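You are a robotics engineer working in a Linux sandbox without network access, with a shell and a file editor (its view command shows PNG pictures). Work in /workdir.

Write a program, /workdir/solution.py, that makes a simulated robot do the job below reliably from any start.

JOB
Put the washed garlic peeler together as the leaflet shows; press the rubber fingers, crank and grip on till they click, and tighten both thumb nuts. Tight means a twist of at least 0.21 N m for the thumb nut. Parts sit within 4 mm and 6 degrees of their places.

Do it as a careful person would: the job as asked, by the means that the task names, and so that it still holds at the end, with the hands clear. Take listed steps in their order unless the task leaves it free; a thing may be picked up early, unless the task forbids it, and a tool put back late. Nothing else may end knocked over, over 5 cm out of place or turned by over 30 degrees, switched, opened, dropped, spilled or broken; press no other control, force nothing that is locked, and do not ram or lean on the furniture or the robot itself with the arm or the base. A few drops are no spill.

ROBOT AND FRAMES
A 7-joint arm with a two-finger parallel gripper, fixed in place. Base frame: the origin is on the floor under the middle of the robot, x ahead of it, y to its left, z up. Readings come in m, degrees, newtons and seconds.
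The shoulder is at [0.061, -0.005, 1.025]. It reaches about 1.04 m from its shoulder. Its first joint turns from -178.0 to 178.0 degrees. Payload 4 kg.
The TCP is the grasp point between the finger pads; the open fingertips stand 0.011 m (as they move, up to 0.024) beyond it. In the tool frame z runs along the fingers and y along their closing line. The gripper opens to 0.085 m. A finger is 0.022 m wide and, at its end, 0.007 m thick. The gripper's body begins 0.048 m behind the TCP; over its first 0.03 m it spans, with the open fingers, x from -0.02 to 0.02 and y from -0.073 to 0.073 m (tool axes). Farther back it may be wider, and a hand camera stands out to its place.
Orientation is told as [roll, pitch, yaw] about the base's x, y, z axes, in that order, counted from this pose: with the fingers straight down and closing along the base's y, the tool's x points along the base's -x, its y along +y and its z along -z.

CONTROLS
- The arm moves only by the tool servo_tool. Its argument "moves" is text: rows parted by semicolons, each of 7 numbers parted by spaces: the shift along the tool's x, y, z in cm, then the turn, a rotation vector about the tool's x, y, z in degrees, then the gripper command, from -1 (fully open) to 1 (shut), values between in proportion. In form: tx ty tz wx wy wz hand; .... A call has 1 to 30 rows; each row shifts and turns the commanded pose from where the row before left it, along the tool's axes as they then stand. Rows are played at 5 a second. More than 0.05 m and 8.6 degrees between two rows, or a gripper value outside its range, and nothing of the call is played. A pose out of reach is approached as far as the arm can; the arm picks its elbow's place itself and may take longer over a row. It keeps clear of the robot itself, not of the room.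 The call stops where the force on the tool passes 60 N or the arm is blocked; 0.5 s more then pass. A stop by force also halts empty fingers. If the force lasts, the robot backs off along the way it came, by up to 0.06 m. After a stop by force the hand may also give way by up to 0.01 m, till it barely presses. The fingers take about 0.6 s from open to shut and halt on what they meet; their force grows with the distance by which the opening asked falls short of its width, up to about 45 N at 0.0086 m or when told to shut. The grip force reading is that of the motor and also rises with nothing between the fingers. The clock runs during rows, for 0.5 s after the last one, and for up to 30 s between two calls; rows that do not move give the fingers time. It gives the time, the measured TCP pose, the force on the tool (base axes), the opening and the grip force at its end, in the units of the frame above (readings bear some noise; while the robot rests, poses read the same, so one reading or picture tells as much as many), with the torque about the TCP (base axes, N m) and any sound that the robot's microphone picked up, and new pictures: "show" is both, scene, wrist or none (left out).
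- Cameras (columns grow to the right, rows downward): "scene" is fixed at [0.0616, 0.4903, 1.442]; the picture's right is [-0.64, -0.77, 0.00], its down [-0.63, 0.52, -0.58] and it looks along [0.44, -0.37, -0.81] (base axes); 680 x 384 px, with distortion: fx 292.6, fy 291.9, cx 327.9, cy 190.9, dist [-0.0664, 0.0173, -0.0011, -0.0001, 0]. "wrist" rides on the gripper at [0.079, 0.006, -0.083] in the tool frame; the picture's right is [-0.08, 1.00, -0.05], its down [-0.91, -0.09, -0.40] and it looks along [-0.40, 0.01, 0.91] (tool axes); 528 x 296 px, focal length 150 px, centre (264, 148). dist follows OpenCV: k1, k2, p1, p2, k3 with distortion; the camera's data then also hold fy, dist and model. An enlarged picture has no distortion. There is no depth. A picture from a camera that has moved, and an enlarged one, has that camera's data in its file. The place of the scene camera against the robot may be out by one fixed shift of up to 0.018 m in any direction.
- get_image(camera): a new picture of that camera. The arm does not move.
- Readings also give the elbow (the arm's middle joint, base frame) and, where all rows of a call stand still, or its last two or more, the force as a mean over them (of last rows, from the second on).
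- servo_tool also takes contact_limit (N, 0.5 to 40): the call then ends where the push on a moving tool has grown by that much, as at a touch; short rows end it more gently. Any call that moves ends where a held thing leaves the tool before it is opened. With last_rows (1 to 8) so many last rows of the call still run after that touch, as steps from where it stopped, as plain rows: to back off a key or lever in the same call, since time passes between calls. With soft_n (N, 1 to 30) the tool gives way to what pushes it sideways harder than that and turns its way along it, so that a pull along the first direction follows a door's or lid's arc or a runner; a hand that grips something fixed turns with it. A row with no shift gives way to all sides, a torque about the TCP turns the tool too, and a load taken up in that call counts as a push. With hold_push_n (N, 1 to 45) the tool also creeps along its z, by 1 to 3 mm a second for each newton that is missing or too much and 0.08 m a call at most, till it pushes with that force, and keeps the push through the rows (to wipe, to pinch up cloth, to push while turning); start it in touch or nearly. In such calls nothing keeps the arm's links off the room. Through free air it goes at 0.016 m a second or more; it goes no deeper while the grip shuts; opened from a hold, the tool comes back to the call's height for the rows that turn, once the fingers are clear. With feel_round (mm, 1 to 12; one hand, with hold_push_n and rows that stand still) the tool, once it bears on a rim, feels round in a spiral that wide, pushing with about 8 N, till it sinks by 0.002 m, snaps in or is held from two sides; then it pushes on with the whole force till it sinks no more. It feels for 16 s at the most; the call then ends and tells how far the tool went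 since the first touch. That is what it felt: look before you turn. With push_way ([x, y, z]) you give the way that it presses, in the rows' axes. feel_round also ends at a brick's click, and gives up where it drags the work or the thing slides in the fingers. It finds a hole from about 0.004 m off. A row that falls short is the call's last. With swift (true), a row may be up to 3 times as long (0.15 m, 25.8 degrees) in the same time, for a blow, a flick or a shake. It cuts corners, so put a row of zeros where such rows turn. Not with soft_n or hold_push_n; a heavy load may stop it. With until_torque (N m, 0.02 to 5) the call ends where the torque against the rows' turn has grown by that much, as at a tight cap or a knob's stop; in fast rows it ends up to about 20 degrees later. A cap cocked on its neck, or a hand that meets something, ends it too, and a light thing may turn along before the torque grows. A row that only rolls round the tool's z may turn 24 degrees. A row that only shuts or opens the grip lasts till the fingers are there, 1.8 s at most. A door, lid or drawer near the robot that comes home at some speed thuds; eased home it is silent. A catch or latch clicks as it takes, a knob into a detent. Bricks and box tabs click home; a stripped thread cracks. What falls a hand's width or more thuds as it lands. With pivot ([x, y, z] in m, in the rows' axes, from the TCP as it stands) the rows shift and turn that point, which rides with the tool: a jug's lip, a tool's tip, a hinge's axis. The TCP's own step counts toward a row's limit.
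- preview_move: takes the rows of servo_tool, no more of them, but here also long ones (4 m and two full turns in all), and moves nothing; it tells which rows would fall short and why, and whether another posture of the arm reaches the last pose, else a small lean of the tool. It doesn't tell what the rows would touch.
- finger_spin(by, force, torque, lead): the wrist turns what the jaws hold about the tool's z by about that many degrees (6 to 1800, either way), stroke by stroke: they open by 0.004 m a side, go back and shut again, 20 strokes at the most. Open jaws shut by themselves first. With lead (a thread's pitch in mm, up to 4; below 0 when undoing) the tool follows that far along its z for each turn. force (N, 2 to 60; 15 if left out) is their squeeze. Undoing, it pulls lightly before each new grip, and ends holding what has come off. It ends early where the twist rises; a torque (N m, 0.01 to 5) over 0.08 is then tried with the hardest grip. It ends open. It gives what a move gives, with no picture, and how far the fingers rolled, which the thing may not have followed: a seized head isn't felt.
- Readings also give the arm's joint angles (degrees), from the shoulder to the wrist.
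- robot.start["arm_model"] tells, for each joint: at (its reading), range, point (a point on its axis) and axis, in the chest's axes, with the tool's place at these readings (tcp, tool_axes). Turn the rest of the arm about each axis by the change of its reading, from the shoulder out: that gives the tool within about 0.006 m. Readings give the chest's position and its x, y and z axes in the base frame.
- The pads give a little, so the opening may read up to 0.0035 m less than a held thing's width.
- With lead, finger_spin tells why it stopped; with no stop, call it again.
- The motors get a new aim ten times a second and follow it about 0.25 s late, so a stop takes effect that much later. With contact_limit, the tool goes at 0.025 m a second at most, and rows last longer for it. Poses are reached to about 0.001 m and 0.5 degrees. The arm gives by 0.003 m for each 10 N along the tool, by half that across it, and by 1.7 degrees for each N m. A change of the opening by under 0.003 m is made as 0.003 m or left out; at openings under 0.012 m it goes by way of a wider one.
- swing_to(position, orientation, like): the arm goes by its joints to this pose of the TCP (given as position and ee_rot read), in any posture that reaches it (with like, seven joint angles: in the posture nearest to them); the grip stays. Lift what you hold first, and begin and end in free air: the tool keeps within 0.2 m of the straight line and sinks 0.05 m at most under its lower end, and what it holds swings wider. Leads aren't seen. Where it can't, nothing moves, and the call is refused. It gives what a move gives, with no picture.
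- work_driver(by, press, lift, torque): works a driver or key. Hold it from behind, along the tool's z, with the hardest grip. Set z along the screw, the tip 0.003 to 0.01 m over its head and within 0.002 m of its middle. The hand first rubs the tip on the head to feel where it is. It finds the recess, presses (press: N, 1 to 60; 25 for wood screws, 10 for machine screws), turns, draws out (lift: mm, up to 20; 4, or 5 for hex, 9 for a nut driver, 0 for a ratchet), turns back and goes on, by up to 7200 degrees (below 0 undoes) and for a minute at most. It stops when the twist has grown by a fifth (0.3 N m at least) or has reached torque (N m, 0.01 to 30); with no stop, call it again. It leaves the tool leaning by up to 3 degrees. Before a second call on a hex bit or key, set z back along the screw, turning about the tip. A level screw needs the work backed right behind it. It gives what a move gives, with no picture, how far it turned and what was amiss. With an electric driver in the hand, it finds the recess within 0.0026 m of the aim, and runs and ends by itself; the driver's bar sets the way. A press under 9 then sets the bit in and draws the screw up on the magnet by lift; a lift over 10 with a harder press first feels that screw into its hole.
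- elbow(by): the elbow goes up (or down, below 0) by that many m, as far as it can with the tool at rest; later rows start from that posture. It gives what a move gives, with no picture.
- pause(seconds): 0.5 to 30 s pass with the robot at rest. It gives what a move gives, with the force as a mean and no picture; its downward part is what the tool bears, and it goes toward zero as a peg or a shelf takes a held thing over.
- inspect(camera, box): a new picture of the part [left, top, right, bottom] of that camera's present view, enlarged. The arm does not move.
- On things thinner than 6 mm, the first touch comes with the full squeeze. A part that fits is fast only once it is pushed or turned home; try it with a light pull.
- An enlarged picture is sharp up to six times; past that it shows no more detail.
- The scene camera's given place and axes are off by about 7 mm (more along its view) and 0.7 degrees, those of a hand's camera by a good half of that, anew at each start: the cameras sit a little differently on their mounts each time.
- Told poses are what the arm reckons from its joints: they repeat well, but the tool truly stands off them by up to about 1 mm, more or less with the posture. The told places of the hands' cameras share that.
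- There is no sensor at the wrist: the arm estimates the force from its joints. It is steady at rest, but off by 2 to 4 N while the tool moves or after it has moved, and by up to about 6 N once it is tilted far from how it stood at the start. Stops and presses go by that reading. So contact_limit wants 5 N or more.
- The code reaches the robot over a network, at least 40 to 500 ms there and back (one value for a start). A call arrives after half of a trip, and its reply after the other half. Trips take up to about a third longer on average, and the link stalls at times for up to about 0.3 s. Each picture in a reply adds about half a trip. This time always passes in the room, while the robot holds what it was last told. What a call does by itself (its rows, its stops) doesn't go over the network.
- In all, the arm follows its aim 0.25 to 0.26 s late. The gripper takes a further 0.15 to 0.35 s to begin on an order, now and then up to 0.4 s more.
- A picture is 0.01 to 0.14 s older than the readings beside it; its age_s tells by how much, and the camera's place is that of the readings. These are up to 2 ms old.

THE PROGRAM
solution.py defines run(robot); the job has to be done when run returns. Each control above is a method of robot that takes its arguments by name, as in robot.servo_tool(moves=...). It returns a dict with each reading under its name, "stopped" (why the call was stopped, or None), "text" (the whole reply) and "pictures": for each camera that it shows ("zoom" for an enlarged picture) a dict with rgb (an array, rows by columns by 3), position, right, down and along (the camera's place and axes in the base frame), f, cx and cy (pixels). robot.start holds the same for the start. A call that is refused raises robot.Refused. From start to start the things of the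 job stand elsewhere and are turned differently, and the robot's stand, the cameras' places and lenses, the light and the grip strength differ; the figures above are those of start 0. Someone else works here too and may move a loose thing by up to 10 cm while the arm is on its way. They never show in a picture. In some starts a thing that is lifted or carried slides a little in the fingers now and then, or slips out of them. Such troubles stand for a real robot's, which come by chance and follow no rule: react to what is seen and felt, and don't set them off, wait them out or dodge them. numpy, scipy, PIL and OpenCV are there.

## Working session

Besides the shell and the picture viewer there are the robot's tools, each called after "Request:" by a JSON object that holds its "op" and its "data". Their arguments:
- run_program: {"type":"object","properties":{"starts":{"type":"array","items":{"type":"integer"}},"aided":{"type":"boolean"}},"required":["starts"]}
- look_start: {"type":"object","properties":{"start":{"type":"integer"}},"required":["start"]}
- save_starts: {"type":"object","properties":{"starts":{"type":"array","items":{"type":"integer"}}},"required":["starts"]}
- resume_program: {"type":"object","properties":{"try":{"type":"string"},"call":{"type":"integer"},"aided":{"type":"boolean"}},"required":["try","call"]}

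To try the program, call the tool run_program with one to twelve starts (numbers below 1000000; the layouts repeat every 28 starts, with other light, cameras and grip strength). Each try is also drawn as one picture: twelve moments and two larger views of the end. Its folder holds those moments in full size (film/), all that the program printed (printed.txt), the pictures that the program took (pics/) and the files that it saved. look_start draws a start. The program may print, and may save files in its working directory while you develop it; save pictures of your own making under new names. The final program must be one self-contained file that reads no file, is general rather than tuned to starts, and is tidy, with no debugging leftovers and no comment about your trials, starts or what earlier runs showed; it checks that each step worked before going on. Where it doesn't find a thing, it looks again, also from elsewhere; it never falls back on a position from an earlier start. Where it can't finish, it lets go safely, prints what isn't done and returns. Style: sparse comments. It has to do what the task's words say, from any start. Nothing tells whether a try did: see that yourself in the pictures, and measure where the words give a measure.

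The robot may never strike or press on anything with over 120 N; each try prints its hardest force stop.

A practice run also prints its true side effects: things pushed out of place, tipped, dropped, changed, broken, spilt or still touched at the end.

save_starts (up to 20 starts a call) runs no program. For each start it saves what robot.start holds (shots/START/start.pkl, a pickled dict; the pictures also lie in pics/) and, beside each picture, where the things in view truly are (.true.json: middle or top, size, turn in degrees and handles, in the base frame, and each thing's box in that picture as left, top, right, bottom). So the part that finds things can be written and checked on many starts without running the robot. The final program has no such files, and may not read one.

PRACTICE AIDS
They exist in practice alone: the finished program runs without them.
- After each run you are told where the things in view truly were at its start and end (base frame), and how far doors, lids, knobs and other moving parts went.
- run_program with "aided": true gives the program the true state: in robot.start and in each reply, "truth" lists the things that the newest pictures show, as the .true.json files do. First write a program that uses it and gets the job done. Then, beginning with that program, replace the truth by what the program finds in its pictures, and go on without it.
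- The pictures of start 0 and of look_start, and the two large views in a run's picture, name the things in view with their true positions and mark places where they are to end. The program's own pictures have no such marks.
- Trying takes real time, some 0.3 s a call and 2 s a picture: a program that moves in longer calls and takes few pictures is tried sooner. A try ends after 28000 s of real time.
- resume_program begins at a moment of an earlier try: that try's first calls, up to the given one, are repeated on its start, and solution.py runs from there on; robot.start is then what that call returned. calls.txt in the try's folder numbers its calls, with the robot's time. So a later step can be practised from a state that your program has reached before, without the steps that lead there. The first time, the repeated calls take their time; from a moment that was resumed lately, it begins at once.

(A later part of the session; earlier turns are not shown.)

```bash
cd /workdir && cat src/80_job*
```

```text
# ---------------------------------------------------------------- the job

GAP = 7 * MM
PITCH, TIGHT = 1.25, 0.3


@dataclass(frozen=True)
class Seat:
    """Where a part belongs on its parent, and how far it slides down to get there (mm)."""
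    name: str
    parent: str
    place: tuple
    depth: float
    clicks: bool = False
    tight: float = 0
    window: float = 150


STEPS = [
    Seat("pan", "base", (0, 0, 14), 48),
    Seat("collar", "base", (0, 0, 26), 36),
    Seat("rotor", "base", (0, 0, 38), 24),
    *(Seat("finger", "rotor", (*peg, 4), 9, clicks=True) for peg in PEGS),
    Seat("drum", "pan", (0, 0, 3), 128),
    Seat("lid", "base", (0, 0, 92), 53, window=200),
    Seat("bush", "rotor", (0, 0, 54), 52.7, tight=2, window=45),
    Seat("stopper", "lid", (*TUBE, 12.3), 11.7, tight=5, window=45),
    *(Seat("nut", "base", (*rod, 106.3), 9, window=25) for rod in RODS),
    Seat("crank", "rotor", (0, 0, 95.7), 11, clicks=True, window=35),
    Seat("grip", "crank", (*CRANK_PIN, 6.4), 10.8, clicks=True),
]


class Job:
    def __init__(self, robot):
        self.bench = Bench(robot)
        self.arm, self.eyes, self.planner = self.bench.arm, self.bench.eyes, Planner(self.bench)
        self.to_do, self.held_width, self.last_place = list(STEPS), 0, self.arm.pose.p

    def run(self):
        self.attempt(self.bench.get_bearings, 3)
        while self.to_do:
            seat = self.to_do[0]
            self.attempt(lambda: self.install(seat), 7)
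            if seat.name == "nut":
                self.attempt(self.screw_down, 3)
            self.to_do.pop(0)

    def attempt(self, step, tries):
        for left in reversed(range(tries)):
            try:
                return step()
            except (Trouble, self.bench.robot.Refused) as trouble:
                if not left:
                    raise Trouble(trouble)
                print("Trying again:", trouble)
                self.back_off()

    def back_off(self):
        arm, bench = self.arm, self.bench
        if bench.held and arm.width < 0.5 * self.held_width:
            bench.held = None
        if not bench.held and arm.opening < arm.width - MM:
            arm.grip(min(WIDEST, arm.width + 8 * MM))
        self.last_place = arm.pose.p
        self.rise(0.05)

    def rise(self, by):
        return self.arm.follow([self.arm.eased(q) for q in line(self.arm.aim, self.arm.aim.moved(Z * by), 0.02)])

    def place_of(self, seat):
        return self.bench.part(seat.parent).pose @ (np.array(seat.place) * self.bench.scale)

    def seat_goals(self, seat):
        place, rise = self.place_of(seat), seat.depth * self.bench.scale + GAP
        yaws = [(0, yaw) for yaw in range(0, 360, 15)]
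        if seat.name == "lid":
            yaws = [(0, self.bench.part("base").pose.yaw + yaw) for yaw in (0, 180)]
        if seat.name == "crank":
            yaws = [(0, self.bench.part("lid").pose.yaw)]

        def goals(held):
            if between(held.pose.axis, -Z) < (14 if seat.clicks else 50):
                yield from ((cost, upright(place, yaw), rise) for cost, yaw in yaws)

        return goals

    def install(self, seat):
        """Brings a part to its seat, by way of the table where it has to be stood up or taken anew."""
        bench, thing = self.bench, None
        for _ in range(5):
            if not bench.held:
                self.fetch(thing or self.approach(bench.kinds[seat.name]), seat)
            if self.best_goal(self.seat_goals(seat)):
                return self.insert(seat)
            thing = self.set_down()
        raise Trouble(f"the {seat.name} can't be held the right way")

    def best_goal(self, goals):
        return self.planner.destination(self.bench.held, self.held_width, goals, self.bench.cloud())[1]

    def approach(self, kind):
        """Moves over a loose part of that kind and makes sure of what lies there."""
        bench, arm = self.bench, self.arm
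        for _ in range(4):
            if bench.missing():
                bench.search(self.last_place)
            things = [thing for thing in bench.loose if thing.kind is kind]
            if things:
                thing = min(things, key=lambda t: t.lying + norm(t.middle - arm.pose.p))
                self.last_place, bearing = thing.middle, arm.bearing(thing.middle)
                radius = np.clip(norm((thing.middle - arm.shoulder)[:2]), 0.3, 0.78)
                arm.opening = kind.width + SLACK
                place = np.r_[(arm.shoulder + level(bearing) * radius)[:2], bench.table + 0.21]
                bench.travel(Pose(place, pointing_down(bearing) @ turn(Y * 15 * (radius > 0.4))))
                bench.review(thing.middle)
                if thing in bench.loose and not bench.missing():
                    return thing
        raise Trouble(f"the {kind.name} isn't found")

    def fetch(self, thing, seat):
        bench, arm, name = self.bench, self.arm, thing.kind.name
        for _ in range(3):
            grasp = (self.planner.grasp(thing, self.seat_goals(seat))
                     or self.planner.grasp(thing, self.planner.table_goals(thing)))
            if not grasp:
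                raise Trouble(f"the {name} lies where it can't be taken")
            arm.opening, before = grasp.width + SLACK, replace(thing)
            clear = thing.points[:, 2].max() + 0.015 - lowest(hand_boxes(grasp.width)[:2], grasp.tool)
            self.planner.failed.append(grasp.tool)
            bench.travel(grasp.tool.moved(Z * clear))
            if not bench.examine(thing):
                bench.loose.remove(thing)
                raise Trouble(f"the {name} isn't where it was seen")
            self.planner.failed.pop()
            motion = thing.pose @ before.pose.inv
            if norm(thing.middle - before.middle) < 5 * MM and abs(motion.yaw) < 10:
                break
        tool = motion @ grasp.tool
        self.planner.failed.append(tool)
        arm.go(tool.moved(Z * (clear - 0.01)))
        self.lower(tool)
        if norm(arm.pose.p - tool.p) > 2 * MM:
            raise Trouble(f"the jaws don't get down round the {name}")
        arm.grip(0)
        if not 0.7 * grasp.width - MM < arm.width < grasp.width + 2.5 * MM:
            raise Trouble(f"the jaws didn't get the {name}")
        self.planner.failed.pop()
        bench.loose.remove(thing)
        bench.held, self.held_width = Thing(thing.kind, grasp.hold), arm.width
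        self.check_hold()
        if self.rise(0.02):
            raise Trouble(f"the {name} didn't come up")

    def lower(self, tool, force=8, careful=0.0):
        """Feels down to a pose; a touch counts once it has stopped the tool twice in one place."""
        for _ in range(4):
            height = self.arm.pose.p[2]
            if not self.arm.feel_to(tool, force, careful) or self.arm.pose.p[2] < tool.p[2] + 3 * MM:
                return
            if self.arm.pose.p[2] > height - MM:
                return
            careful = 5 * MM

    def check_hold(self):
        """Sees how the part sits between the jaws."""
        bench, arm, name = self.bench, self.arm, self.bench.held.kind.name
        if arm.width < 0.5 * self.held_width:
            raise Trouble(f"the {name} slipped out")
        view = self.eyes.look(arm.pose @ bench.held.points, 0.008)
        thing = bench.held.carried(view.tool)
        pads = view.tool @ upright(Z * (fingertip(arm.width) - 6 * MM))
        thing = thing.carried(fit([view], [thing], pads, [1, 0.3, 0.3, 0.3, 1, 2 * bool(thing.kind.period)], 5 * MM, bench.others()))
        thing.score = bench.finder.rate([view], thing, bench.others()) or 0
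        bench.held = thing.carried(view.tool.inv)

    def let_go(self):
        thing, self.bench.held = self.bench.held.carried(self.arm.pose), None
        self.arm.grip(self.held_width + 9 * MM)
        self.rise(thing.points[:, 2].max() + 0.02 - lowest(hand_boxes(self.arm.width)[:2], self.arm.pose))
        return thing

    def set_down(self):
        bench, arm = self.bench, self.arm
        goal = self.best_goal(self.planner.table_goals(bench.held.carried(arm.pose)))
        if not goal:
            raise Trouble(f"there is no room to set the {bench.held.kind.name} down")
        bench.travel((goal @ bench.held.pose.inv).moved(Z * 0.012))
        self.check_hold()
        tool = goal @ bench.held.pose.inv
        arm.go(tool.moved(Z * 5 * MM))
        arm.feel_to(tool.moved(-Z * 0.8 * MM), 6)
        thing = replace(self.let_go(), pose=goal)
        bench.loose.append(thing)
        return thing

    def sight(self, seat, tool):
        """Measures where the seat is, with the arm posed much as it will be when the part goes on."""
        bench, arm = self.bench, self.arm
        parent, cloud = bench.part(seat.parent), bench.cloud()
        entry = self.place_of(seat) + Z * seat.depth * bench.scale
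        points = parent.points[norm(parent.points - entry) < seat.window * MM]
        top = max(thing.points[:, 2].max() for thing in bench.built + bench.loose)
        above = tool.moved(Z * (top + 0.025 - (tool @ bench.held.points)[:, 2].min()))

        def worth(shift):
            q = arm.eased(above.moved(turn(Z * above.yaw) @ shift))
            if gaps(hand_boxes(arm.width), q, cloud).min() < 0.012 or norm(arm.wrist(q)[:2]) < 0.2:
                return -1 - norm(shift)
            return self.eyes.imagine(q).sees(points[::1 + len(points) // 200], [bench.held.carried(q)]).mean() - norm(shift)

        shift = max((np.array([x, y, 0]) for x in (0, -0.04, -0.08, -0.12, 0.04) for y in (0, 0.08, -0.08)), key=worth)
        bench.travel(above.moved(turn(Z * above.yaw) @ shift))
        view = self.eyes.look(points)
        group = [thing for thing in bench.built if thing is parent or thing.kind.name == seat.name == "finger"]
        blockers = [*bench.others(*group), bench.held.carried(view.tool)]
        frame, turns = upright(points.mean(0)), 3 * (seat.window > 100 and parent.kind.period > 0)
        motion = fit([view], group, frame, [3, 3, 0, 0, 0, turns], 8 * MM, blockers)
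        if seat.name == "finger":
            rotor, *fingers = (thing.carried(motion) for thing in group)
            motion = about(rotor.pose.p, peg_turn(view, rotor, fingers, blockers)) @ motion
            motion = fit([view], [thing.carried(motion) for thing in group], frame, [3, 3, 0, 0, 0, 5], 0.1 * MM, blockers) @ motion
        score = bench.finder.rate([view], parent.carried(motion), blockers + group[1:]) or 0
        if score < 0.25:
            raise Trouble(f"the {seat.parent} isn't where it was")
        for thing in group:
            thing.pose = motion @ thing.pose

    def insert(self, seat):
        bench, arm, depth = self.bench, self.arm, seat.depth * self.bench.scale
        goal = self.best_goal(self.seat_goals(seat))
        parent = bench.part(seat.parent)
        within = parent.pose.inv @ goal
        self.sight(seat, goal @ bench.held.pose.inv)
        goal = upright(self.place_of(seat), (parent.pose @ within).yaw)
        bench.travel((goal @ bench.held.pose.inv).moved(Z * (depth + GAP + 5 * MM)))
        self.check_hold()
        tool = goal @ bench.held.pose.inv
        arm.go(tool.moved(Z * (depth + 3 * MM)))
        self.lower(tool.moved(-Z * 1.5 * MM), careful=7 * MM)
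        for _ in range(2):
            if arm.pose.p[2] > tool.p[2] + (3 + seat.tight) * MM:
                arm.follow([arm.aim] * 5, hold_push_n=8, feel_round=4, push_way=(-arm.aim.R[2]).tolist())
                arm.aim = arm.pose
                self.lower(Pose(np.r_[arm.pose.p[:2], tool.p[2] - 1.5 * MM], tool.R))
        short = arm.pose.p[2] - tool.p[2]
        if short > (3 + seat.tight) * MM:
            self.rise(depth - short)
            raise Trouble(f"the {seat.name} doesn't go on")
        clicked = (seat.clicks or seat.tight) and self.press(30 if seat.clicks else 15)
        thing = self.let_go()
        thing.pose = upright(self.place_of(seat), thing.pose.yaw)
        if (seat.clicks or seat.tight) and not clicked and not self.press_on(thing, 52 if seat.clicks else 45) and seat.clicks:
            print(f"the {seat.name} doesn't click")
        self.confirm(thing)
        bench.built.append(thing)

    def confirm(self, thing):
        bench = self.bench
        view = self.eyes.look(thing.points)
        play = [1, 1, 0, 0, 0, 5 * bool(thing.kind.period)]
        found = thing.carried(fit([view], [thing], upright(thing.middle), play, 3 * MM, bench.others()))
        score = bench.finder.rate([view], found, bench.others()) or 0
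        if score < 0.25 or norm(found.pose.p - thing.pose.p) > 3 * MM:
            print(f"the {thing.kind.name} isn't seen in its place")
        else:
            thing.pose = upright(thing.pose.p, found.pose.yaw)

    def press(self, force):
        """Pushes down harder and harder till a click is heard, the jaws slide, or the force is reached."""
        arm, start, way = self.arm, self.arm.pose, np.zeros(3)
        arm.sounds = ""
        while "snap" not in arm.sounds and arm.force[2] < force and start.p[2] - arm.pose.p[2] < 7 * MM and way[2] > -0.05:
            step = np.r_[0.7 * (start.p - arm.pose.p)[:2], -3 * MM]
            way += step
            if arm.go(arm.aim.moved(step), 1.6 * MM):
                way = arm.pose.p - start.p
                break
        arm.go(arm.aim.moved(arm.pose.p - start.p - way + Z * MM), 4 * MM)
        arm.aim = arm.pose
        return "snap" in arm.sounds

    def press_on(self, thing, force):
        """Presses on a part's top with the fingertips, which straddle the shaft where that stands out."""
        arm, planner, cloud = self.arm, self.planner, self.bench.cloud(thing)
        arm.opening = 16 * MM * (thing.kind.name == "bush")
        place = thing.pose.p + Z * (thing.kind.height + fingertip(arm.opening))
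        tool = min((Pose(place, pointing_down(yaw)) for yaw in range(0, 360, 15)),
                   key=lambda q: planner.effort(q) + min(20, planner.crowding(q, arm.opening, cloud)))
        self.bench.travel(tool.moved(Z * 0.016))
        self.lower(tool.moved(-Z * 3 * MM))
        clicked = self.press(force)
        self.rise(0.02)
        return clicked

    def measure_nut(self, nut):
        """How far the nut stands above the lid, from two pictures."""
        bench, arm, views = self.bench, self.arm, []
        bearing, lid = arm.bearing(nut.pose.p), bench.part("lid")
        for side in 90, -90:
            bench.travel(Pose(nut.pose.p + Z * 0.09 + level(bearing + side) * 0.06, pointing_down(bearing)))
            views.append(self.eyes.look(nut.points, 0.02))
        found = nut.carried(fit(views, [nut], upright(nut.middle), [1, 1, 8, 1, 1, 0], 5 * MM, bench.others(nut)))
        if (bench.finder.rate(views, found, bench.others(nut)) or 0) < 0.3:
            raise Trouble("a nut isn't seen on its rod")
        nut.pose = upright(found.pose.p)
        lid = lid.carried(fit(views, [lid], upright(nut.pose.p), [1, 1, 1, 0, 0, 0.5], 2 * MM, bench.others(lid)))
        return (lid.pose.inv @ nut.pose.p)[2] - 6 * bench.scale

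    def spin(self, nut, angle):
        """Turns a nut down; tells whether it came tight."""
        arm, kind = self.arm, nut.kind
        tool = Pose(nut.pose @ kind.handle + Z * fingertip(kind.width), pointing_down(arm.bearing(nut.pose.p)))
        arm.opening = kind.width + SLACK
        self.bench.travel(tool.moved(Z * 0.016))
        self.lower(tool)
        if norm(arm.pose.p - tool.p) > 2.5 * MM:
            raise Trouble("the jaws don't get down round a nut")
        stop = arm.command("finger_spin", by=float(np.clip(angle, 30, 1800)), torque=TIGHT, lead=PITCH)
        arm.opening = max(arm.width, kind.width + 9 * MM)
        nut.pose = nut.pose.moved(Z * (arm.pose.p[2] - tool.p[2]))
        self.rise(0.025)
        return "torque asked for" in (stop or "")

    def screw_down(self):
        """One nut tightened alone would lever the lid up, so the first stops short till the second is down."""
        nuts = [thing for thing in self.bench.built if thing.kind.name == "nut"]
        for _ in range(8):
            gap = self.measure_nut(nuts[-1]) / MM
            if gap < (1.0 if len(nuts) == 1 else 2.5):
                break
            self.spin(nuts[-1], 360 * (gap - 0.5) / PITCH)
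        else:
            raise Trouble("a nut doesn't run down its rod")
        if len(nuts) == 2:
            for nut in nuts[1], nuts[0], nuts[1]:
                if not any(self.spin(nut, 1080) for _ in range(3)):
                    raise Trouble("a nut doesn't come tight")
            if max(map(self.measure_nut, nuts)) > 2 * MM:
                raise Trouble("a nut is tight short of the lid")

    def withdraw(self):
        """Sets down what the hand still holds and takes it well clear."""
        try:
            if self.bench.held:
                self.back_off()
            if self.bench.held:
                self.attempt(self.set_down, 2)
            self.bench.lookout(self.arm.bearing(self.arm.pose.p), 0.4)
        except Trouble as trouble:
            print("The hand couldn't withdraw:", trouble)


def run(robot):
    cv2.setNumThreads(1)
    job = Job(robot)
    try:
        job.run()
        print("The peeler is together.")
    except Trouble as trouble:
        print(f"Stopped: {trouble}. Not done:", ", ".join(seat.name for seat in job.to_do))
    job.withdraw()
```

```bash
cd /workdir && cat src/60_bench* src/70_plan*
```

```text
# ---------------------------------------------------------------- what lies where

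WORK_DEPTH = 0.283  # rough guess of the table's depth under the shoulder, good only for aiming the first pictures
LOOKOUT = 0.36
SEEN = 0.42


def ring(point, radius):
    return point + level(np.arange(0, 360, 30.0)) * radius


class Bench:
    """Knows what lies where, keeps that up to date by looking, and moves the hand clear of it."""

    def __init__(self, robot):
        self.robot, self.arm = robot, Arm(robot)
        self.eyes = Eyes(robot, self.arm)
        self.table = self.arm.shoulder[2] - WORK_DEPTH
        self.loose, self.built, self.boards, self.mistakes = [], [], [], []
        self.held = None

    def others(self, *things):
        return [other for other in self.loose + self.built + self.boards if other not in things]

    def cloud(self, *without):
        return np.concatenate([np.zeros((0, 3)), *(thing.points for thing in self.others(*without))])

    def part(self, name):
        return next(thing for thing in self.built if thing.kind.name == name)

    def missing(self):
        have = [thing.kind for thing in [*self.loose, *self.built, self.held] if thing]
        return [kind for kind in self.kinds.values() if have.count(kind) < kind.count]

    def travel(self, goal):
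        """Up, across and down; a long way leads over everything, as things may have been moved."""
        arm, cloud, boxes = self.arm, self.cloud(), hand_boxes(max(self.arm.width, self.arm.opening))
        if self.held:
            boxes = np.r_[boxes, [np.c_[self.held.points.min(0), self.held.points.max(0)]]]
        else:
            arm.untangle(arm.bearing(goal.p), self.table + LOOKOUT)
        floor = self.table
        if norm((goal.p - arm.pose.p)[:2]) > 0.13:
            floor = max((thing.points[:, 2].max() for thing in self.loose + self.built), default=np.inf)
        for height in self.table + np.arange(0.06, LOOKOUT + 0.01, 0.02):
            poses = map(arm.eased, arm.crossing(goal, height)) if height > floor else [None]
            if all(q and lowest(boxes, q) > floor + 0.02 and gaps(boxes, q, cloud).min() > 0.018 for q in poses):
                break
        stop = arm.follow(arm.route(goal, height) + [arm.eased(goal)])
        if stop:
            raise Trouble(f"the arm was stopped on its way: {stop}")

    def lookout(self, bearing, radius, lean=0):
        place = np.r_[(self.arm.shoulder + level(bearing) * radius)[:2], self.table + LOOKOUT]
        self.travel(Pose(place, turn(Z * bearing) @ turn(-Y * lean) @ pointing_down(0)))

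    def tour(self, bearing, spread=1.0):
        """Stops at places from which the whole table is seen."""
        side = spread * (1 if wrap(self.arm.bearing(self.arm.pose.p) - bearing) < 0 else -1)
        for radius, angle, lean in (0.35, -42, 0), (0.35, 0, 0), (0.35, 42, 0), (0.55, 28, 20), (0.55, 0, 20), (0.55, -28, 20):
            yield self.lookout(bearing + angle * side, radius, lean)

    def spot_base(self):
        for bearing in None, 0, 50, -50, 100, -100:
            if bearing is not None:
                self.lookout(bearing, 0.45, 15)
            for camera in "scene", "wrist":
                base = find_plate(View(self.robot.get_image(camera=camera)["pictures"][camera]), self.table)
                if base and norm(base.p - self.arm.shoulder) < 1:
                    return base
        raise Trouble("the base isn't found")

    def get_bearings(self):
        """Calibrates the camera on the base and the jaws, which gives the table's height too, and finds all things."""
        base, eyes = self.spot_base(), self.eyes
        bearing = self.arm.bearing(base.p)
        views, plates, pads = [], [], []
        for _ in self.tour(bearing):
            views.append(eyes.overview())
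            plates.append(eyes.look(ring(base.p, 0.14)))
        guesses = [guess for guess in (find_plate(view, self.table) for view in views) if guess] or [base]
        base = min(guesses, key=lambda a: sum(norm(a.p - b.p) for b in guesses))
        for spin, self.arm.opening in (-120, WIDEST), (0, 0.05), (120, 0.018):
            self.travel(Pose(base.p + Z * 0.18, pointing_down(bearing + spin)))
            plates.append(eyes.look(ring(base.p, 0.13)))
            pads.append(eyes.look(self.arm.pose @ corners(hand_boxes(self.arm.width)[:2]), 0.006))
        eyes.error, base, self.scale, quality = calibrate(plates, pads, base)
        if quality < 0.7:
            raise Trouble("the pictures of the base don't agree")
        for view in views:
            view.camera = view.told @ eyes.error
        self.table, self.kinds, self.finder = base.p[2], make_kinds(self.scale), Finder(views, base)
        self.built = [Thing(self.kinds["base"], base)]
        self.take_stock(views)
        self.known_table = cv2.convexHull(np.float32([thing.middle[:2] for thing in self.loose + self.built]))

    def take_stock(self, views):
        bearing = self.arm.bearing(self.built[0].middle)
        leaflet = self.finder.leaflet(views, self.arm.shoulder, bearing, self.table)
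        self.boards, self.loose = [leaflet] if leaflet.score > 0.5 else self.boards, []
        fan = np.concatenate([self.arm.shoulder + level(bearing + np.arange(-70, 71, 10)) * r for r in (0.15, 0.97)])
        self.collect(views, fan, every_way=False)
        self.collect(views, fan, every_way=True)

    def collect(self, views, area, every_way):
        """Adds the missing parts that the pictures show within the area."""
        if not self.missing():
            return
        for thing in self.finder.candidates(views, self.missing(), area.min(0), area.max(0), self.table,
                                            self.built + self.boards, every_way):
            taken = self.loose + [other for other in self.mistakes if other.kind is thing.kind]
            if thing.score > SEEN and thing.kind in self.missing() and not any(overlap(thing, t) for t in taken):
                self.loose.append(thing)

    def review(self, place):
        """Checks from where the hand is that things round a place still lie there; finds those that were moved."""
        view = self.eyes.look(ring(place, 0.17))
        for thing in [t for t in self.loose if norm(t.middle - place) < 0.17 + t.kind.radius]:
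            others = self.others(thing)
            if view.sees(thing.points[::9], others).mean() > 0.7 and (self.finder.rate([view], thing, others) or 0) < 0.3:
                self.loose.remove(thing)
        self.collect([view], ring(place, 0.25), every_way=True)

    def search(self, place):
        """Looks for missing parts round a place, and then over the whole table."""
        bearing, radius = self.arm.bearing(place), norm((place - self.arm.shoulder)[:2])
        place, views = np.r_[place[:2], self.table], []
        for side in -1, 1:
            self.lookout(bearing + side * 6 / radius, np.clip(radius - 0.1, 0.33, 0.6), 20 * (radius > 0.4))
            views.append(self.eyes.look(ring(place, 0.2)))
        self.collect(views, ring(place, 0.3), every_way=True)
        for spread in 1.3, 0.7:
            if self.missing():
                self.take_stock([self.eyes.overview() for _ in self.tour(self.arm.bearing(self.built[0].middle), spread)])

    def examine(self, thing):
        """A close look at a loose thing; tells whether it is there."""
        view = self.eyes.look(thing.points)
        found = self.finder.settle([view], thing, self.others(thing), slide=8 * MM, on_table=False)
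        thing.pose, thing.score = found.pose, found.score
        return found.score > SEEN

    def free_spots(self, thing):
        """A few bare places on the table within easy reach, with their costs."""
        hull = self.known_table[:, 0]
        cells = grid(hull.min(0), hull.max(0), 0.015, self.table).reshape(-1, 3)
        inside = np.array([cv2.pointPolygonTest(self.known_table, tuple(cell[:2]), True) for cell in cells])
        room = cKDTree(self.cloud(thing)[::3, :2]).query(cells[:, :2], distance_upper_bound=0.2)[0] - thing.kind.radius
        costs = (np.maximum(0, 0.07 - room) / 0.03) ** 2 + np.maximum(0, 0.04 - inside) / 0.04
        costs += ((norm((cells - self.arm.shoulder)[:, :2]) - 0.47) / 0.16) ** 4 + norm(cells - thing.middle) / 0.25
        costs[(inside < 0) | (room < 0.012)] = np.inf
        spots = []
        while len(spots) < 4 and np.isfinite(costs.min()):
            spots.append((costs.min(), cells[costs.argmin()]))
            costs[norm(cells - spots[-1][1]) < 0.07] = np.inf
        return spots


# ---------------------------------------------------------------- planning grasps

SLACK = 14 * MM
STEEPEST = 61


@dataclass
class Grasp:
    """A tool pose, the width between the jaws there, and the thing's pose in the tool frame."""
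    tool: Pose
    width: float
    hold: Pose


def pad_reach(R, way, width):
    """How far the rounded pads stand out from the TCP in that direction."""
    x, _, z = way @ R
    return (fingertip(width) - 5 * MM) * z + 6 * MM * abs(x) + 5 * MM * np.hypot(x, z)


def grasps(thing):
    """Yields the ways to take a resting thing, with their costs. The jaws always close on the level."""
    kind, pose = thing.kind, thing.pose
    foot = np.r_[thing.middle[:2], thing.points[:, 2].min() + 1.5 * MM]

    def over(point, R, width):
        p = point - R[:, 2] * (fingertip(width) - 7 * MM)
        return Pose(np.r_[p[:2], point[2] + pad_reach(R, -Z, width)], R)

    for pitch in 0, 15, -15, 30, -30, 38, -38, 45, -45, 52, -52, 60, -60:
        cost = abs(pitch) / 30 * (1 if pitch > 0 else 1.5)
        if thing.lying:
            for twist, quarter in product((0, 15, -15), range(4)):
                lined_up = thing.turned(twist).pose
                R = pointing_down(heading(lined_up.axis) + 90 * quarter) @ turn(Y * pitch)
                width = kind.height if quarter % 2 else kind.width
                tool = over(foot + Z * max(0, kind.radius - 11 * MM), R, width)
                if quarter % 2 == 0:
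                    ahead = (lined_up @ kind.handle - tool.p) @ lined_up.axis + pad_reach(R, -lined_up.axis, width)
                    tool = tool.moved(lined_up.axis * ahead)
                yield cost / 2 + abs(twist) / 6 + quarter % 2 * 2, Grasp(tool, width, tool.inv @ lined_up)
        elif abs(pitch) <= 45:
            for yaw in range(0, 360, 15):
                R = pointing_down(pose.yaw * bool(kind.period) + yaw) @ turn(Y * pitch)
                points = [pose @ kind.handle if pose.tilt < 45 else foot]
                if kind.name == "drum":
                    points = [pose.p + Z * kind.handle[2] + R[:, 1] * kind.handle[1] * side for side in (1, -1)]
                for point in points:
                    tool = over(point, R, kind.width)
                    x, y, _ = tool.inv @ thing.middle if kind.period == 360 else (0, 0, 0)
                    yield cost + (abs(y) + max(x, 0) / 2) / 0.025, Grasp(tool, kind.width, tool.inv @ pose)


def passes(cloud, a, b, within):
    """Whether the line from a to b comes that near to any of the points."""
    points, way = cloud[cloud[:, 2] > min(a[2], b[2]) - within] - a, b - a
    return (norm(points - np.clip(points @ way / (way @ way), 0, 1)[:, None] * way) < within).any()


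class Planner:
    def __init__(self, bench):
        self.bench, self.arm, self.failed = bench, bench.arm, []

    def effort(self, tool):
        strain = max(self.arm.strain(tool), (abs(self.arm.attitude(tool)[3]) - 70) / 95)
        again = sum(norm(tool.p - q.p) < 0.03 and norm(turn_of(tool.R.T @ q.R)) < 20 for q in self.failed)
        return 3 * strain ** 2 + 4 * again if strain < 1 else np.inf

    def crowding(self, tool, width, cloud):
        boxes = hand_boxes(width)
        boxes[:2, 2, 1] -= 2.5 * MM
        if lowest(boxes[6:], tool) < self.bench.table + 8 * MM:
            return np.inf
        if passes(cloud, self.arm.shoulder, self.arm.shoulder + self.arm.wrist(tool), 0.06):
            return np.inf
        room = gaps(boxes, tool, cloud)
        wanted = np.where(np.arange(len(room)) < 6, 10, 20) * MM
        if room.min() < 1.2 * MM:
            return np.inf
        eye = tool @ self.bench.eyes.mount.p
        hidden = passes(cloud, eye, eye + 0.65 * (tool.p - eye), 0.016)
        return 4 * np.sum(np.maximum(0, 1 - room / wanted) ** 2) + 3 * hidden

    def destination(self, held, width, goals, cloud, limit=np.inf):
        """The cheapest of the goals for a thing that is held so: its cost and pose."""
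        best, options = (np.inf, None), []
        for cost, goal, rise in goals(held):
            tool = goal @ held.pose.inv
            options.append((cost + self.effort(tool.moved(Z * rise)), goal, tool))
        for cost, goal, tool in sorted(options, key=lambda option: option[0]):
            if cost >= min(best[0], limit):
                break
            best = min(best, (cost + self.crowding(tool, width + 8 * MM, cloud), goal), key=lambda option: option[0])
        return best

    def grasp(self, thing, goals):
        """The best grasp with which the thing can also be set down at one of the goals, or None."""
        cloud, own = self.bench.cloud(thing), thing.points[thing.kind.points[:, 2] > thing.kind.handle[2]]
        options = []
        for cost, grasp in grasps(thing):
            if next(goals(Thing(thing.kind, grasp.hold)), None):
                options.append((cost + self.effort(grasp.tool), grasp))
        best, choice, tried = np.inf, None, 0
        for cost, grasp in sorted(options, key=lambda option: option[0]):
            if cost + 0.1 * tried >= best:
                break
            pads = grasp.tool @ (Z * fingertip(grasp.width))
            beyond = own[norm((own - pads)[:, :2]) > 0.04]
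            cost += self.crowding(grasp.tool, grasp.width + SLACK, np.r_[cloud, beyond])
            if cost < best:
                cost += self.destination(Thing(thing.kind, grasp.hold), grasp.width, goals, cloud, best - cost)[0]
                tried += 1
            if cost < best:
                best, choice, tried = cost, grasp, 0
        return choice

    def table_goals(self, thing):
        """Goals on the bare table: upright, or else lying so that it can be stood up next."""
        spots, cloud, yaws = self.bench.free_spots(thing), self.bench.cloud(thing), range(0, 360, 20)
        standing, lying = [(cost, spot, yaw) for (cost, spot), yaw in product(spots, yaws)], []
        for cost, spot, yaw in standing if thing.pose.tilt > 45 else ():
            tool = Pose(spot + Z * 0.02, pointing_down(yaw + 180) @ turn(Y * 52))
            lying.append((2 * cost + 7 + self.effort(tool) + self.crowding(tool, thing.kind.width + SLACK, cloud), spot, yaw))
        lying = sorted(lying, key=lambda option: option[0])[:20]

        def goals(held):
            axis = held.pose.axis
            for up, places in (axis, standing), (unit(axis * axis[2] - Z), lying * int(abs(axis[2]) < 0.9)):
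                lean = between(up, -Z)
                rest = held.kind.resting(aligning(up, Z) @ held.pose.R)
                rest = upright([0, 0, 0], -heading(rest.axis + 1e-3 * rest.R[:, 0])) @ rest
                for cost, spot, yaw in places * int(lean < STEEPEST):
                    yield cost + (lean / 45) ** 2, upright(spot, yaw) @ rest, 0

        return goals
```

```bash
cd /workdir && cat src/10_solids* src/20_parts* src/50_eyes*
```

```text
# ---------------------------------------------------------------- solids

class Lathe:
    """A solid of revolution; its (radius, height) profile runs anticlockwise."""

    def __init__(self, profile, at=(0, 0), scale=1.0):
        self.profile = np.array(profile, float) * scale
        self.at = np.array([*at, 0.0]) * scale
        self.a, self.b = self.profile, np.roll(self.profile, -1, 0)
        along = unit(self.b - self.a)
        self.normals = np.c_[along[:, 1], -along[:, 0]]

    def edges(self, eye, step):
        """Yields points, tangents, outward normals, and whether the surface turns away there."""
        eye = eye - self.at
        for k, ((r, h), (r2, h2)) in enumerate(zip(self.a, self.b)):
            before, after = self.normals[k - 1], self.normals[k]
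            if r > 0:
                out = level(np.linspace(0, 360, max(16, int(6.3 * r / step)), endpoint=False))
                points = out * r + Z * h
                faces = [np.sum((out * n[0] + Z * n[1]) * (eye - points), 1) > 0 for n in (before, after)]
                rim = faces[0] ^ faces[1]
                keep = rim | (faces[0] & (before @ after < 0.5))
                mean = unit(before + after)
                yield ((points + self.at)[keep], cross(Z, out)[keep],
                       (out * mean[0] + Z * mean[1])[keep], rim[keep])
            if max(r, r2) > 0 and abs(after[0]) > 0.05:
                cos = (r + (h - eye[2]) * after[1] / after[0]) / max(norm(eye[:2]), 1e-9)
                count = max(1, round(np.hypot(r2 - r, h2 - h) * norm(unit(eye)[:2]) / step))
                t = (np.arange(count)[:, None] + 0.5) / count
                for side in (-1, 1) if abs(cos) < 1 else ():
                    out = level(heading(eye) + side * np.degrees(np.arccos(cos)))
                    slant = out * (r2 - r) + Z * (h2 - h)
                    yield (self.at + out * r + Z * h + t * slant, np.tile(unit(slant), (count, 1)),
                           np.tile(out * after[0] + Z * after[1], (count, 1)), np.ones(count, bool))

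    def crossings(self, points, ways):
        """Whether each line meets the solid ahead of its point, and behind it."""
        p, d = (points - self.at)[:, None], ways[:, None]
        (r, h), (dr, dh) = self.a.T, (self.b - self.a).T
        u, v = r * dh + dr * (p[..., 2] - h), dr * d[..., 2]
        a = dh ** 2 * np.sum(d[..., :2] ** 2, -1) - v ** 2
        b = dh ** 2 * np.sum(d[..., :2] * p[..., :2], -1) - u * v
        c = dh ** 2 * np.sum(p[..., :2] ** 2, -1) - u ** 2
        with np.errstate(all="ignore"):
            root = np.sqrt(np.where(dh == 0, 0, b * b - a * c))
            t = np.stack([-b - root, -b + root]) / a
            radius = np.hypot(p[..., 0] + t * d[..., 0], p[..., 1] + t * d[..., 1])
            share = np.where(dh == 0, (radius - r) / dr, (p[..., 2] + t * d[..., 2] - h) / dh)
        hit = (share >= 0) & (share <= 1)
        return (hit & (t > 0)).any((0, 2)), (hit & (t < 0)).any((0, 2))

    def surface(self, step):
        rings = [ring for a, b in zip(self.a, self.b) for ring in spread(a, b, step)]
        return self.at + np.concatenate(
            [level(np.linspace(0, 360, 4 * int(1.6 * r / step) + 4, endpoint=False)) * r + Z * h for r, h in rings])


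class Prism:
    """A convex outline, anticlockwise, drawn out from one height to another."""

    def __init__(self, outline, low, high, holes=(), scale=1.0):
        self.a = np.c_[np.array(outline, float), np.zeros(len(outline))] * scale
        self.low, self.high = low * scale, high * scale
        self.holes = np.array(holes, float).reshape(-1, 3) * scale
        sides = np.roll(self.a, -1, 0) - self.a
        self.along, self.marks = unit(sides), np.r_[0, np.cumsum(norm(sides))]
        self.normals = cross(self.along, Z)

    def edges(self, eye, step):
        run = np.arange(step / 2, self.marks[-1], step)
        k = np.searchsorted(self.marks, run) - 1
        outline = self.a[k] + self.along[k] * (run - self.marks[k])[:, None]
        facing = np.sum(self.normals * (eye - self.a), 1) > 0
        for h, sign in (self.low, -1), (self.high, 1):
            cap = (eye[2] - h) * sign > 0
            keep = facing[k] | cap
            yield ((outline + Z * h)[keep], self.along[k][keep],
                   unit(self.normals[k] + Z * sign)[keep], (facing[k] ^ cap)[keep])
        heights = np.arange(self.low + step / 2, self.high, step)[:, None]
        for i in np.flatnonzero(facing ^ np.roll(facing, 1)):
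            same = np.ones_like(heights)
            yield (self.a[i] + Z * heights, same * Z,
                   same * unit(self.normals[i] + self.normals[i - 1]), same[:, 0] > 0)
        for x, y, r in self.holes:
            out = level(np.linspace(0, 360, max(16, int(6.3 * r / step)), endpoint=False))
            yield out * r + [x, y, self.high], cross(Z, out), unit(Z - out), np.zeros(len(out), bool)

    def crossings(self, points, ways):
        normals = np.r_[self.normals, [Z, -Z]]
        offsets = np.r_[np.sum(self.normals * self.a, 1), self.high, -self.low]
        slope = ways @ normals.T + 1e-12
        t = (offsets - points @ normals.T) / slope
        enter, leave = np.where(slope < 0, t, -np.inf).max(1), np.where(slope > 0, t, np.inf).min(1)
        return (enter < leave) & (leave > 0), (enter < leave) & (enter < 0)

    def surface(self, step):
        outline = np.concatenate([spread(a, b, step) for a, b in zip(self.a, np.roll(self.a, -1, 0))])
        face = grid(outline.min(0), outline.max(0), step).reshape(-1, 3)
        face = np.r_[outline, face[np.all(face @ self.normals.T < np.sum(self.normals * self.a, 1), 1)]]
        return np.concatenate([face + Z * self.high, *(outline + z for z in spread(Z * self.low, Z * self.high, step))])


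def rectangle(x0, x1, y0, y1):
    return [(x0, y0), (x1, y0), (x1, y1), (x0, y1)]


def spread(a, b, step):
    return np.linspace(a, b, int(np.linalg.norm(b - a) / step) + 1, endpoint=False)


def grid(low, high, step, z=0.0):
    x, y = np.meshgrid(np.arange(low[0], high[0], step), np.arange(low[1], high[1], step))
    return np.dstack([x, y, np.full_like(x, z)])



# ---------------------------------------------------------------- the parts

# Colours are logarithms: brightness, red over green, blue over yellow; then how far each may stray.
WOOD = (4.55, 0.26, -0.56), (0.6, 0.07, 0.2)
GREEN = (4.3, -0.4, -0.03), (0.5, 0.2, 0.25)
STEEL = (4.8, 0.06, -0.11), (0.8, 0.08, 0.15)
CREAM = (5.1, 0.07, -0.15), (0.4, 0.08, 0.15)
PAPER = (4.9, 0.07, -0.12), (0.6, 0.1, 0.15)
YELLOW = (4.65, 0.25, -1.2), (0.45, 0.12, 0.35)
BRASS = (4.25, 0.28, -1.05), (0.55, 0.13, 0.35)
RED = (4.2, 1.1, -0.7), (0.5, 0.35, 0.5)
BLUE = (4.25, -0.6, 0.77), (0.55, 0.35, 0.4)
BLACK = (3.8, 0.07, -0.1), (0.4, 0.1, 0.18)
BROWN = (4.0, 0.48, -0.5), (0.35, 0.14, 0.22)

# Measures in mm of a full-size peeler.
PLATE, PLATE_EDGE = rectangle(-99.6, 99.6, -69.65, 69.65), 12.4
RODS = [(84, 0), (-84, 0)]
PEGS = [tuple(level(a)[:2] * 38) for a in range(0, 360, 60)]
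TUBE, CRANK_PIN = (0, -40), (58, 0)


@dataclass(eq=False)
class Kind:
    """A sort of part. The jaws span `width` at `handle`, which is also as low as the pads may go."""
    name: str
    colour: tuple
    solids: list
    handle: np.ndarray = None
    width: float = 0
    count: int = 1
    period: int = 0
    tips: tuple = (0,)
    clear: bool = False

    def __post_init__(self):
        self.points = np.concatenate([s.surface(4 * MM) for s in self.solids])
        low, high = self.points.min(0), self.points.max(0)
        self.middle, self.height = (low + high) / 2, high[2]
        self.radius = norm((self.points - self.middle)[:, :2]).max()

    def resting(self, R):
        """Its pose when it rests on the level in this attitude, with its middle over the origin."""
        return Pose(-np.r_[(R @ self.middle)[:2], (self.points @ R[2]).min()], R)


def make_kinds(scale):
    def lathe(*profile, at=(0, 0)):
        return Lathe(profile, at, scale)

    def pin(r, low, high, taper, at=(0, 0)):
        return lathe((0, low), (r, low), (r, high - 1.8), (r - taper, high), (0, high), at=at)

    def at(height, place=(0, 0)):
        return np.array([*place, height]) * scale

    circle = level(np.arange(0, 360, 7.5))[:, :2]
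    ears = cv2.convexHull(np.float32(np.r_[circle * 66, circle * 14 + RODS[0], circle * 14 + RODS[1]]))[:, 0]
    small = (0, 90, 180)
    kinds = [
        Kind("base", GREEN, [Prism(PLATE, 0, PLATE_EDGE, scale=scale), pin(4, 14, 62, 1.25),
                             *(pin(4, 14, 115.3, 1, rod) for rod in RODS)], period=180),
        Kind("pan", STEEL, [lathe((4.55, 0), (66.5, 0), (66.5, 22), (64.3, 22), (64.3, 3), (9, 3), (9, 12), (4.55, 12))],
             at(4.7), 18 * scale),
        Kind("collar", YELLOW, [lathe((4.55, 0), (11, 0), (11, 12), (5.5, 12), (4.55, 11))],
             at(2.2), 22 * scale, tips=(0, 90)),
        Kind("rotor", CREAM, [lathe((0, 0), (56, 0), (56, 4), (11, 4), (11, 40), (8.5, 43), (6, 43), (6, 95.7),
                                    (3.8, 95.7), (3.8, 104.8), (2.6, 106.7), (0, 106.7)),
                              *(pin(3.5, 4, 13, 0.7, peg) for peg in PEGS)], at(55), 12 * scale, period=60),
        Kind("finger", BLUE, [lathe((0, 10), (3.5, 10), (3.5, 1), (4.8, 0), (7.9, 0), (7.9, 11.4), (7.45, 13), (7.45, 26.6), (5, 30), (0, 30))],
             at(9), 16 * scale, count=6, tips=(90, 0)),
        Kind("drum", STEEL, [lathe((59, 0), (62.2, 0), (62.2, 75), (59, 75))], at(61, (0, 60.6)), 3.2 * scale, clear=True),
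        Kind("lid", CREAM, [Prism(ears, 0, 6, [(0, 0, 9.3), *((*rod, 4.65) for rod in RODS)], scale),
                            lathe((13.8, 6), (17.75, 6), (17.75, 24), (13.8, 24), at=TUBE)],
             at(8, TUBE), 35.5 * scale, period=360),
        Kind("bush", BRASS, [lathe((6.6, 0), (8.5, 0), (8.5, 6), (13, 6), (13, 17), (6.6, 17))],
             at(8), 26 * scale, tips=small),
        Kind("stopper", RED, [lathe((0, 0), (12.5, 0), (13.5, 1.5), (13.5, 11.7), (17, 11.7), (17, 22), (15, 24), (0, 24))],
             at(13.5), 34 * scale, tips=small),
        Kind("nut", BLACK, [lathe((4.25, 0), (8, 0), (8, 3), (13.65, 3), (13.65, 14), (4.25, 14))],
             at(4), 27.8 * scale, count=2, tips=small),
        Kind("crank", STEEL, [lathe((0, 0), (11, 0), (11, 18.2), (9, 20), (0, 20)),
                              Prism(rectangle(0, 58, -6.8, 6.8), 0, 5.7, scale=scale),
                              lathe((0, 0), (11, 0), (11, 6.4), (0, 6.4), at=CRANK_PIN), pin(3.75, 6.4, 17.2, 1, CRANK_PIN)],
             at(7), 22 * scale, period=360),
        Kind("grip", BROWN, [lathe((0, 0), (9, 0), (9, 11.5), (13, 18.3), (13, 30), (8, 35), (0, 35))],
             at(14), 26 * scale, tips=(90, 0, 180)),
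    ]
    return {kind.name: kind for kind in kinds}


def leaflet_kind(width):
    return Kind("leaflet", PAPER, [Prism(rectangle(-width / 2, width / 2, 0, 0.715 * width), -2 * MM, 0)])


@dataclass(eq=False)
class Thing:
    kind: Kind
    pose: Pose
    score: float = 0

    @property
    def middle(self):
        return self.pose @ self.kind.middle

    @property
    def points(self):
        return self.pose @ self.kind.points

    @property
    def lying(self):
        return 45 < self.pose.tilt < 135

    def carried(self, motion):
        return replace(self, pose=motion @ self.pose)

    def turned(self, angle):
        return self.carried(about(self.middle, angle))


# ---------------------------------------------------------------- the hand and its camera

def hand_boxes(width):
    """The gripper as boxes (x, y and z ranges in the tool frame); the two pads come first."""
    y, tip = width / MM / 2, fingertip(width) / MM
    halves = [[(-11, 11), (y, y + 7), (tip - 38, tip)],
              [(-8, 8), (y + 7, y + 14), (tip - 38, tip - 6)],
              [(-18, 18), (y + 1, y + 15), (tip - 56, tip - 38)],
              [(-14, 14), (y + 7, y + 31), (-48, tip - 50)],
              [(-20, 20), (0, 58 + 0.36 * y), (-80, -46)]]
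    boxes = [[x, sorted(np.multiply(span, side)), z] for x, span, z in halves for side in (1, -1)]
    return MM * np.array(boxes + [[(-38, 38), (-55, 55), (-110, -78)], [(-53, 95), (-25, 25), (-125, -80)],
                                  [(-47, 78), (-47, 47), (-190, -110)], [(-48, 48), (-48, 48), (-330, -190)]])


def corners(boxes):
    return np.array([[x, y, z] for xs, ys, zs in boxes for x in xs for y in ys for z in zs])


def lowest(boxes, tool):
    return tool.p[2] + (boxes * tool.R[2][:, None]).min(2).sum(1).min()


def gaps(boxes, tool, cloud, far=0.025):
    """For each box, how far it stays from the nearest point."""
    points = tool.inv @ cloud[cloud[:, 2] > lowest(boxes, tool) - far]
    for k in 1, 0, 2:
        points = points[(points[:, k] > boxes[:, k].min() - far) & (points[:, k] < boxes[:, k].max() + far)]
    out = np.maximum(0, np.maximum(boxes[..., 0] - points[:, None], points[:, None] - boxes[..., 1]))
    return np.sqrt(np.einsum("ijk,ijk->ij", out, out).min(0, initial=far ** 2))


@cache
def jaws_kind(millimetres):
    boxes = hand_boxes(millimetres * MM)[:10] + [-1.2 * MM, 1.2 * MM]
    return Kind("jaws", BLACK, [Prism(rectangle(*x, *y), *z) for x, y, z in boxes])


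def pad_solids(width):
    """The two pads with their rounded ends, in the frame PAD_FRAME of the tool."""
    y, tip = width / MM / 2 + 0.14, fingertip(width) / MM
    corner = level(np.linspace(0, 90, 7))[:, :2] * 5 + [6, tip - 5]
    outline = np.r_[[[11, tip - 37]], corner, (corner * [-1, 1])[::-1], [[-11, tip - 37]]]
    return [Prism(outline, y, y + 6.55, scale=MM), Prism(outline, -y - 6.55, -y, scale=MM)]


PAD_FRAME = Pose(np.zeros(3), np.c_[X, Z, -Y])


def find_plate(view, table):
    """The green base plate's rough pose, or None."""
    r, g, b = cv2.GaussianBlur(view.rgb, (0, 0), 0.8).transpose(2, 0, 1)
    green = (g - r) / (r + g + b + 30) * (g > 0.9 * b)
    best, pose = 0.6, None
    for limit in 0.0, 0.03, 0.07, 0.12:
        for border in cv2.findContours(np.uint8(green > limit), cv2.RETR_LIST, cv2.CHAIN_APPROX_NONE)[0]:
            if len(border) < 40:
                continue
            points = np.float32(view.on_plane(border[:, 0], table + PLATE_EDGE * MM)[:, :2])
            middle, sides, angle = cv2.minAreaRect(points)
            short, long = np.sort(sides) + 1e-6
            score = cv2.contourArea(points) / short / long - abs(np.log(long / 0.19)) - abs(np.log(short / 0.134))
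            if score > best:
                best, pose = score, upright([*middle, table], angle + 90 * (sides[1] > sides[0]))
    return pose


def calibrate(plate_views, pad_views, base):
    """Fits the camera's seat on the hand, the plate's pose and the size of the parts, all together."""
    def unpack(x):
        return Pose(x[:3] * MM, turn(x[3:6])), upright(base.p + x[6:9] * MM, base.yaw + x[9]), (0.96 + x[10] / 100) * MM

    def misses(x):
        error, pose, scale = unpack(x)
        out = []
        for view, points, normals, found, _ in seen:
            places = view.tool @ (PAD_FRAME @ points) if view in pad_views else pose @ (points * scale)
            out.append(np.sum(normals * (view.project(places, view.told @ error) - found), 1))
        return np.concatenate(out)

    x = np.zeros(11)
    for stage, (slide, reach) in enumerate([(60, 14), (20, 8), (0, 4), (0, 2), (20, 5), (8, 3), (0, 2.5), (0, 2)]):
        error, pose, scale = unpack(x)
        seen = []
        for view in plate_views + pad_views * (stage >= 4):
            view.camera = view.told @ error
            if view in pad_views:
                line = contour(view, pad_solids(view.width), view.tool @ PAD_FRAME, blockers=None)
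                _, along, across = line.points.T - [[0], [fingertip(view.width)], [0]]
                line = line[line.outer & (along > -30 * MM) & ((abs(across) < view.width / 2 + 2 * MM) | (along > -9 * MM))]
                points = line.points
            else:
                line = contour(view, [Prism(PLATE, 0, PLATE_EDGE, scale=scale)], pose, spacing=5)
                line = line[line.outer & (line.points[:, 2] > 0.99 * PLATE_EDGE * scale)]
                points = line.points / scale
            if len(line) < 20:
                continue
            if slide:
                line.pixels += best_shift(view, line, slide)[0]
            offset, weight = find_edges(view, line, reach)
            seen.append((view, points, line.normals, line.pixels + line.normals * offset[:, None], weight))
        if len(seen) < 3:
            raise Trouble("the base isn't seen well enough")
        x = solve(misses, x, np.concatenate([s[-1] for s in seen]), reach / 2, [0.05] * 3 + [3] * 3 + [1e-3] * 5)
    return *unpack(x), np.mean(abs(misses(x)) < 1)


class Eyes:
    def __init__(self, robot, arm):
        self.robot, self.arm = robot, arm
        self.lens = View(robot.start["pictures"]["wrist"])
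        self.mount, self.error = arm.first_pose.inv @ self.lens.told, upright([0, 0, 0])

    def with_hand(self, view, tool):
        view.tool, view.width = tool, self.arm.width
        view.hand = [Thing(jaws_kind(round(view.width / MM)), tool)]
        return view

    def imagine(self, tool):
        """What the camera would cover with the tool at this pose."""
        view = copy(self.lens)
        view.camera = tool @ self.mount @ self.error
        return self.with_hand(view, tool)

    def zoom(self, box):
        reply = self.robot.inspect(camera="wrist", box=[int(v) for v in box])
        view = View(reply["pictures"]["zoom"], self.error)
        return self.with_hand(view, view.told @ self.mount.inv)

    def overview(self):
        return self.zoom(np.tile(self.lens.size, 2) * [0.197, 0, 0.803, 0.61])

    def look(self, points, margin=0.012):
        view = self.imagine(self.arm.pose)
        pixels, pad = view.project(points), margin / view.pixel_size(points.mean(0))
        low = np.clip(pixels.min(0) - pad, 0, view.size - 30)
        return self.zoom([*low, *np.clip(pixels.max(0) + pad + 1, low + 30, view.size)])
```

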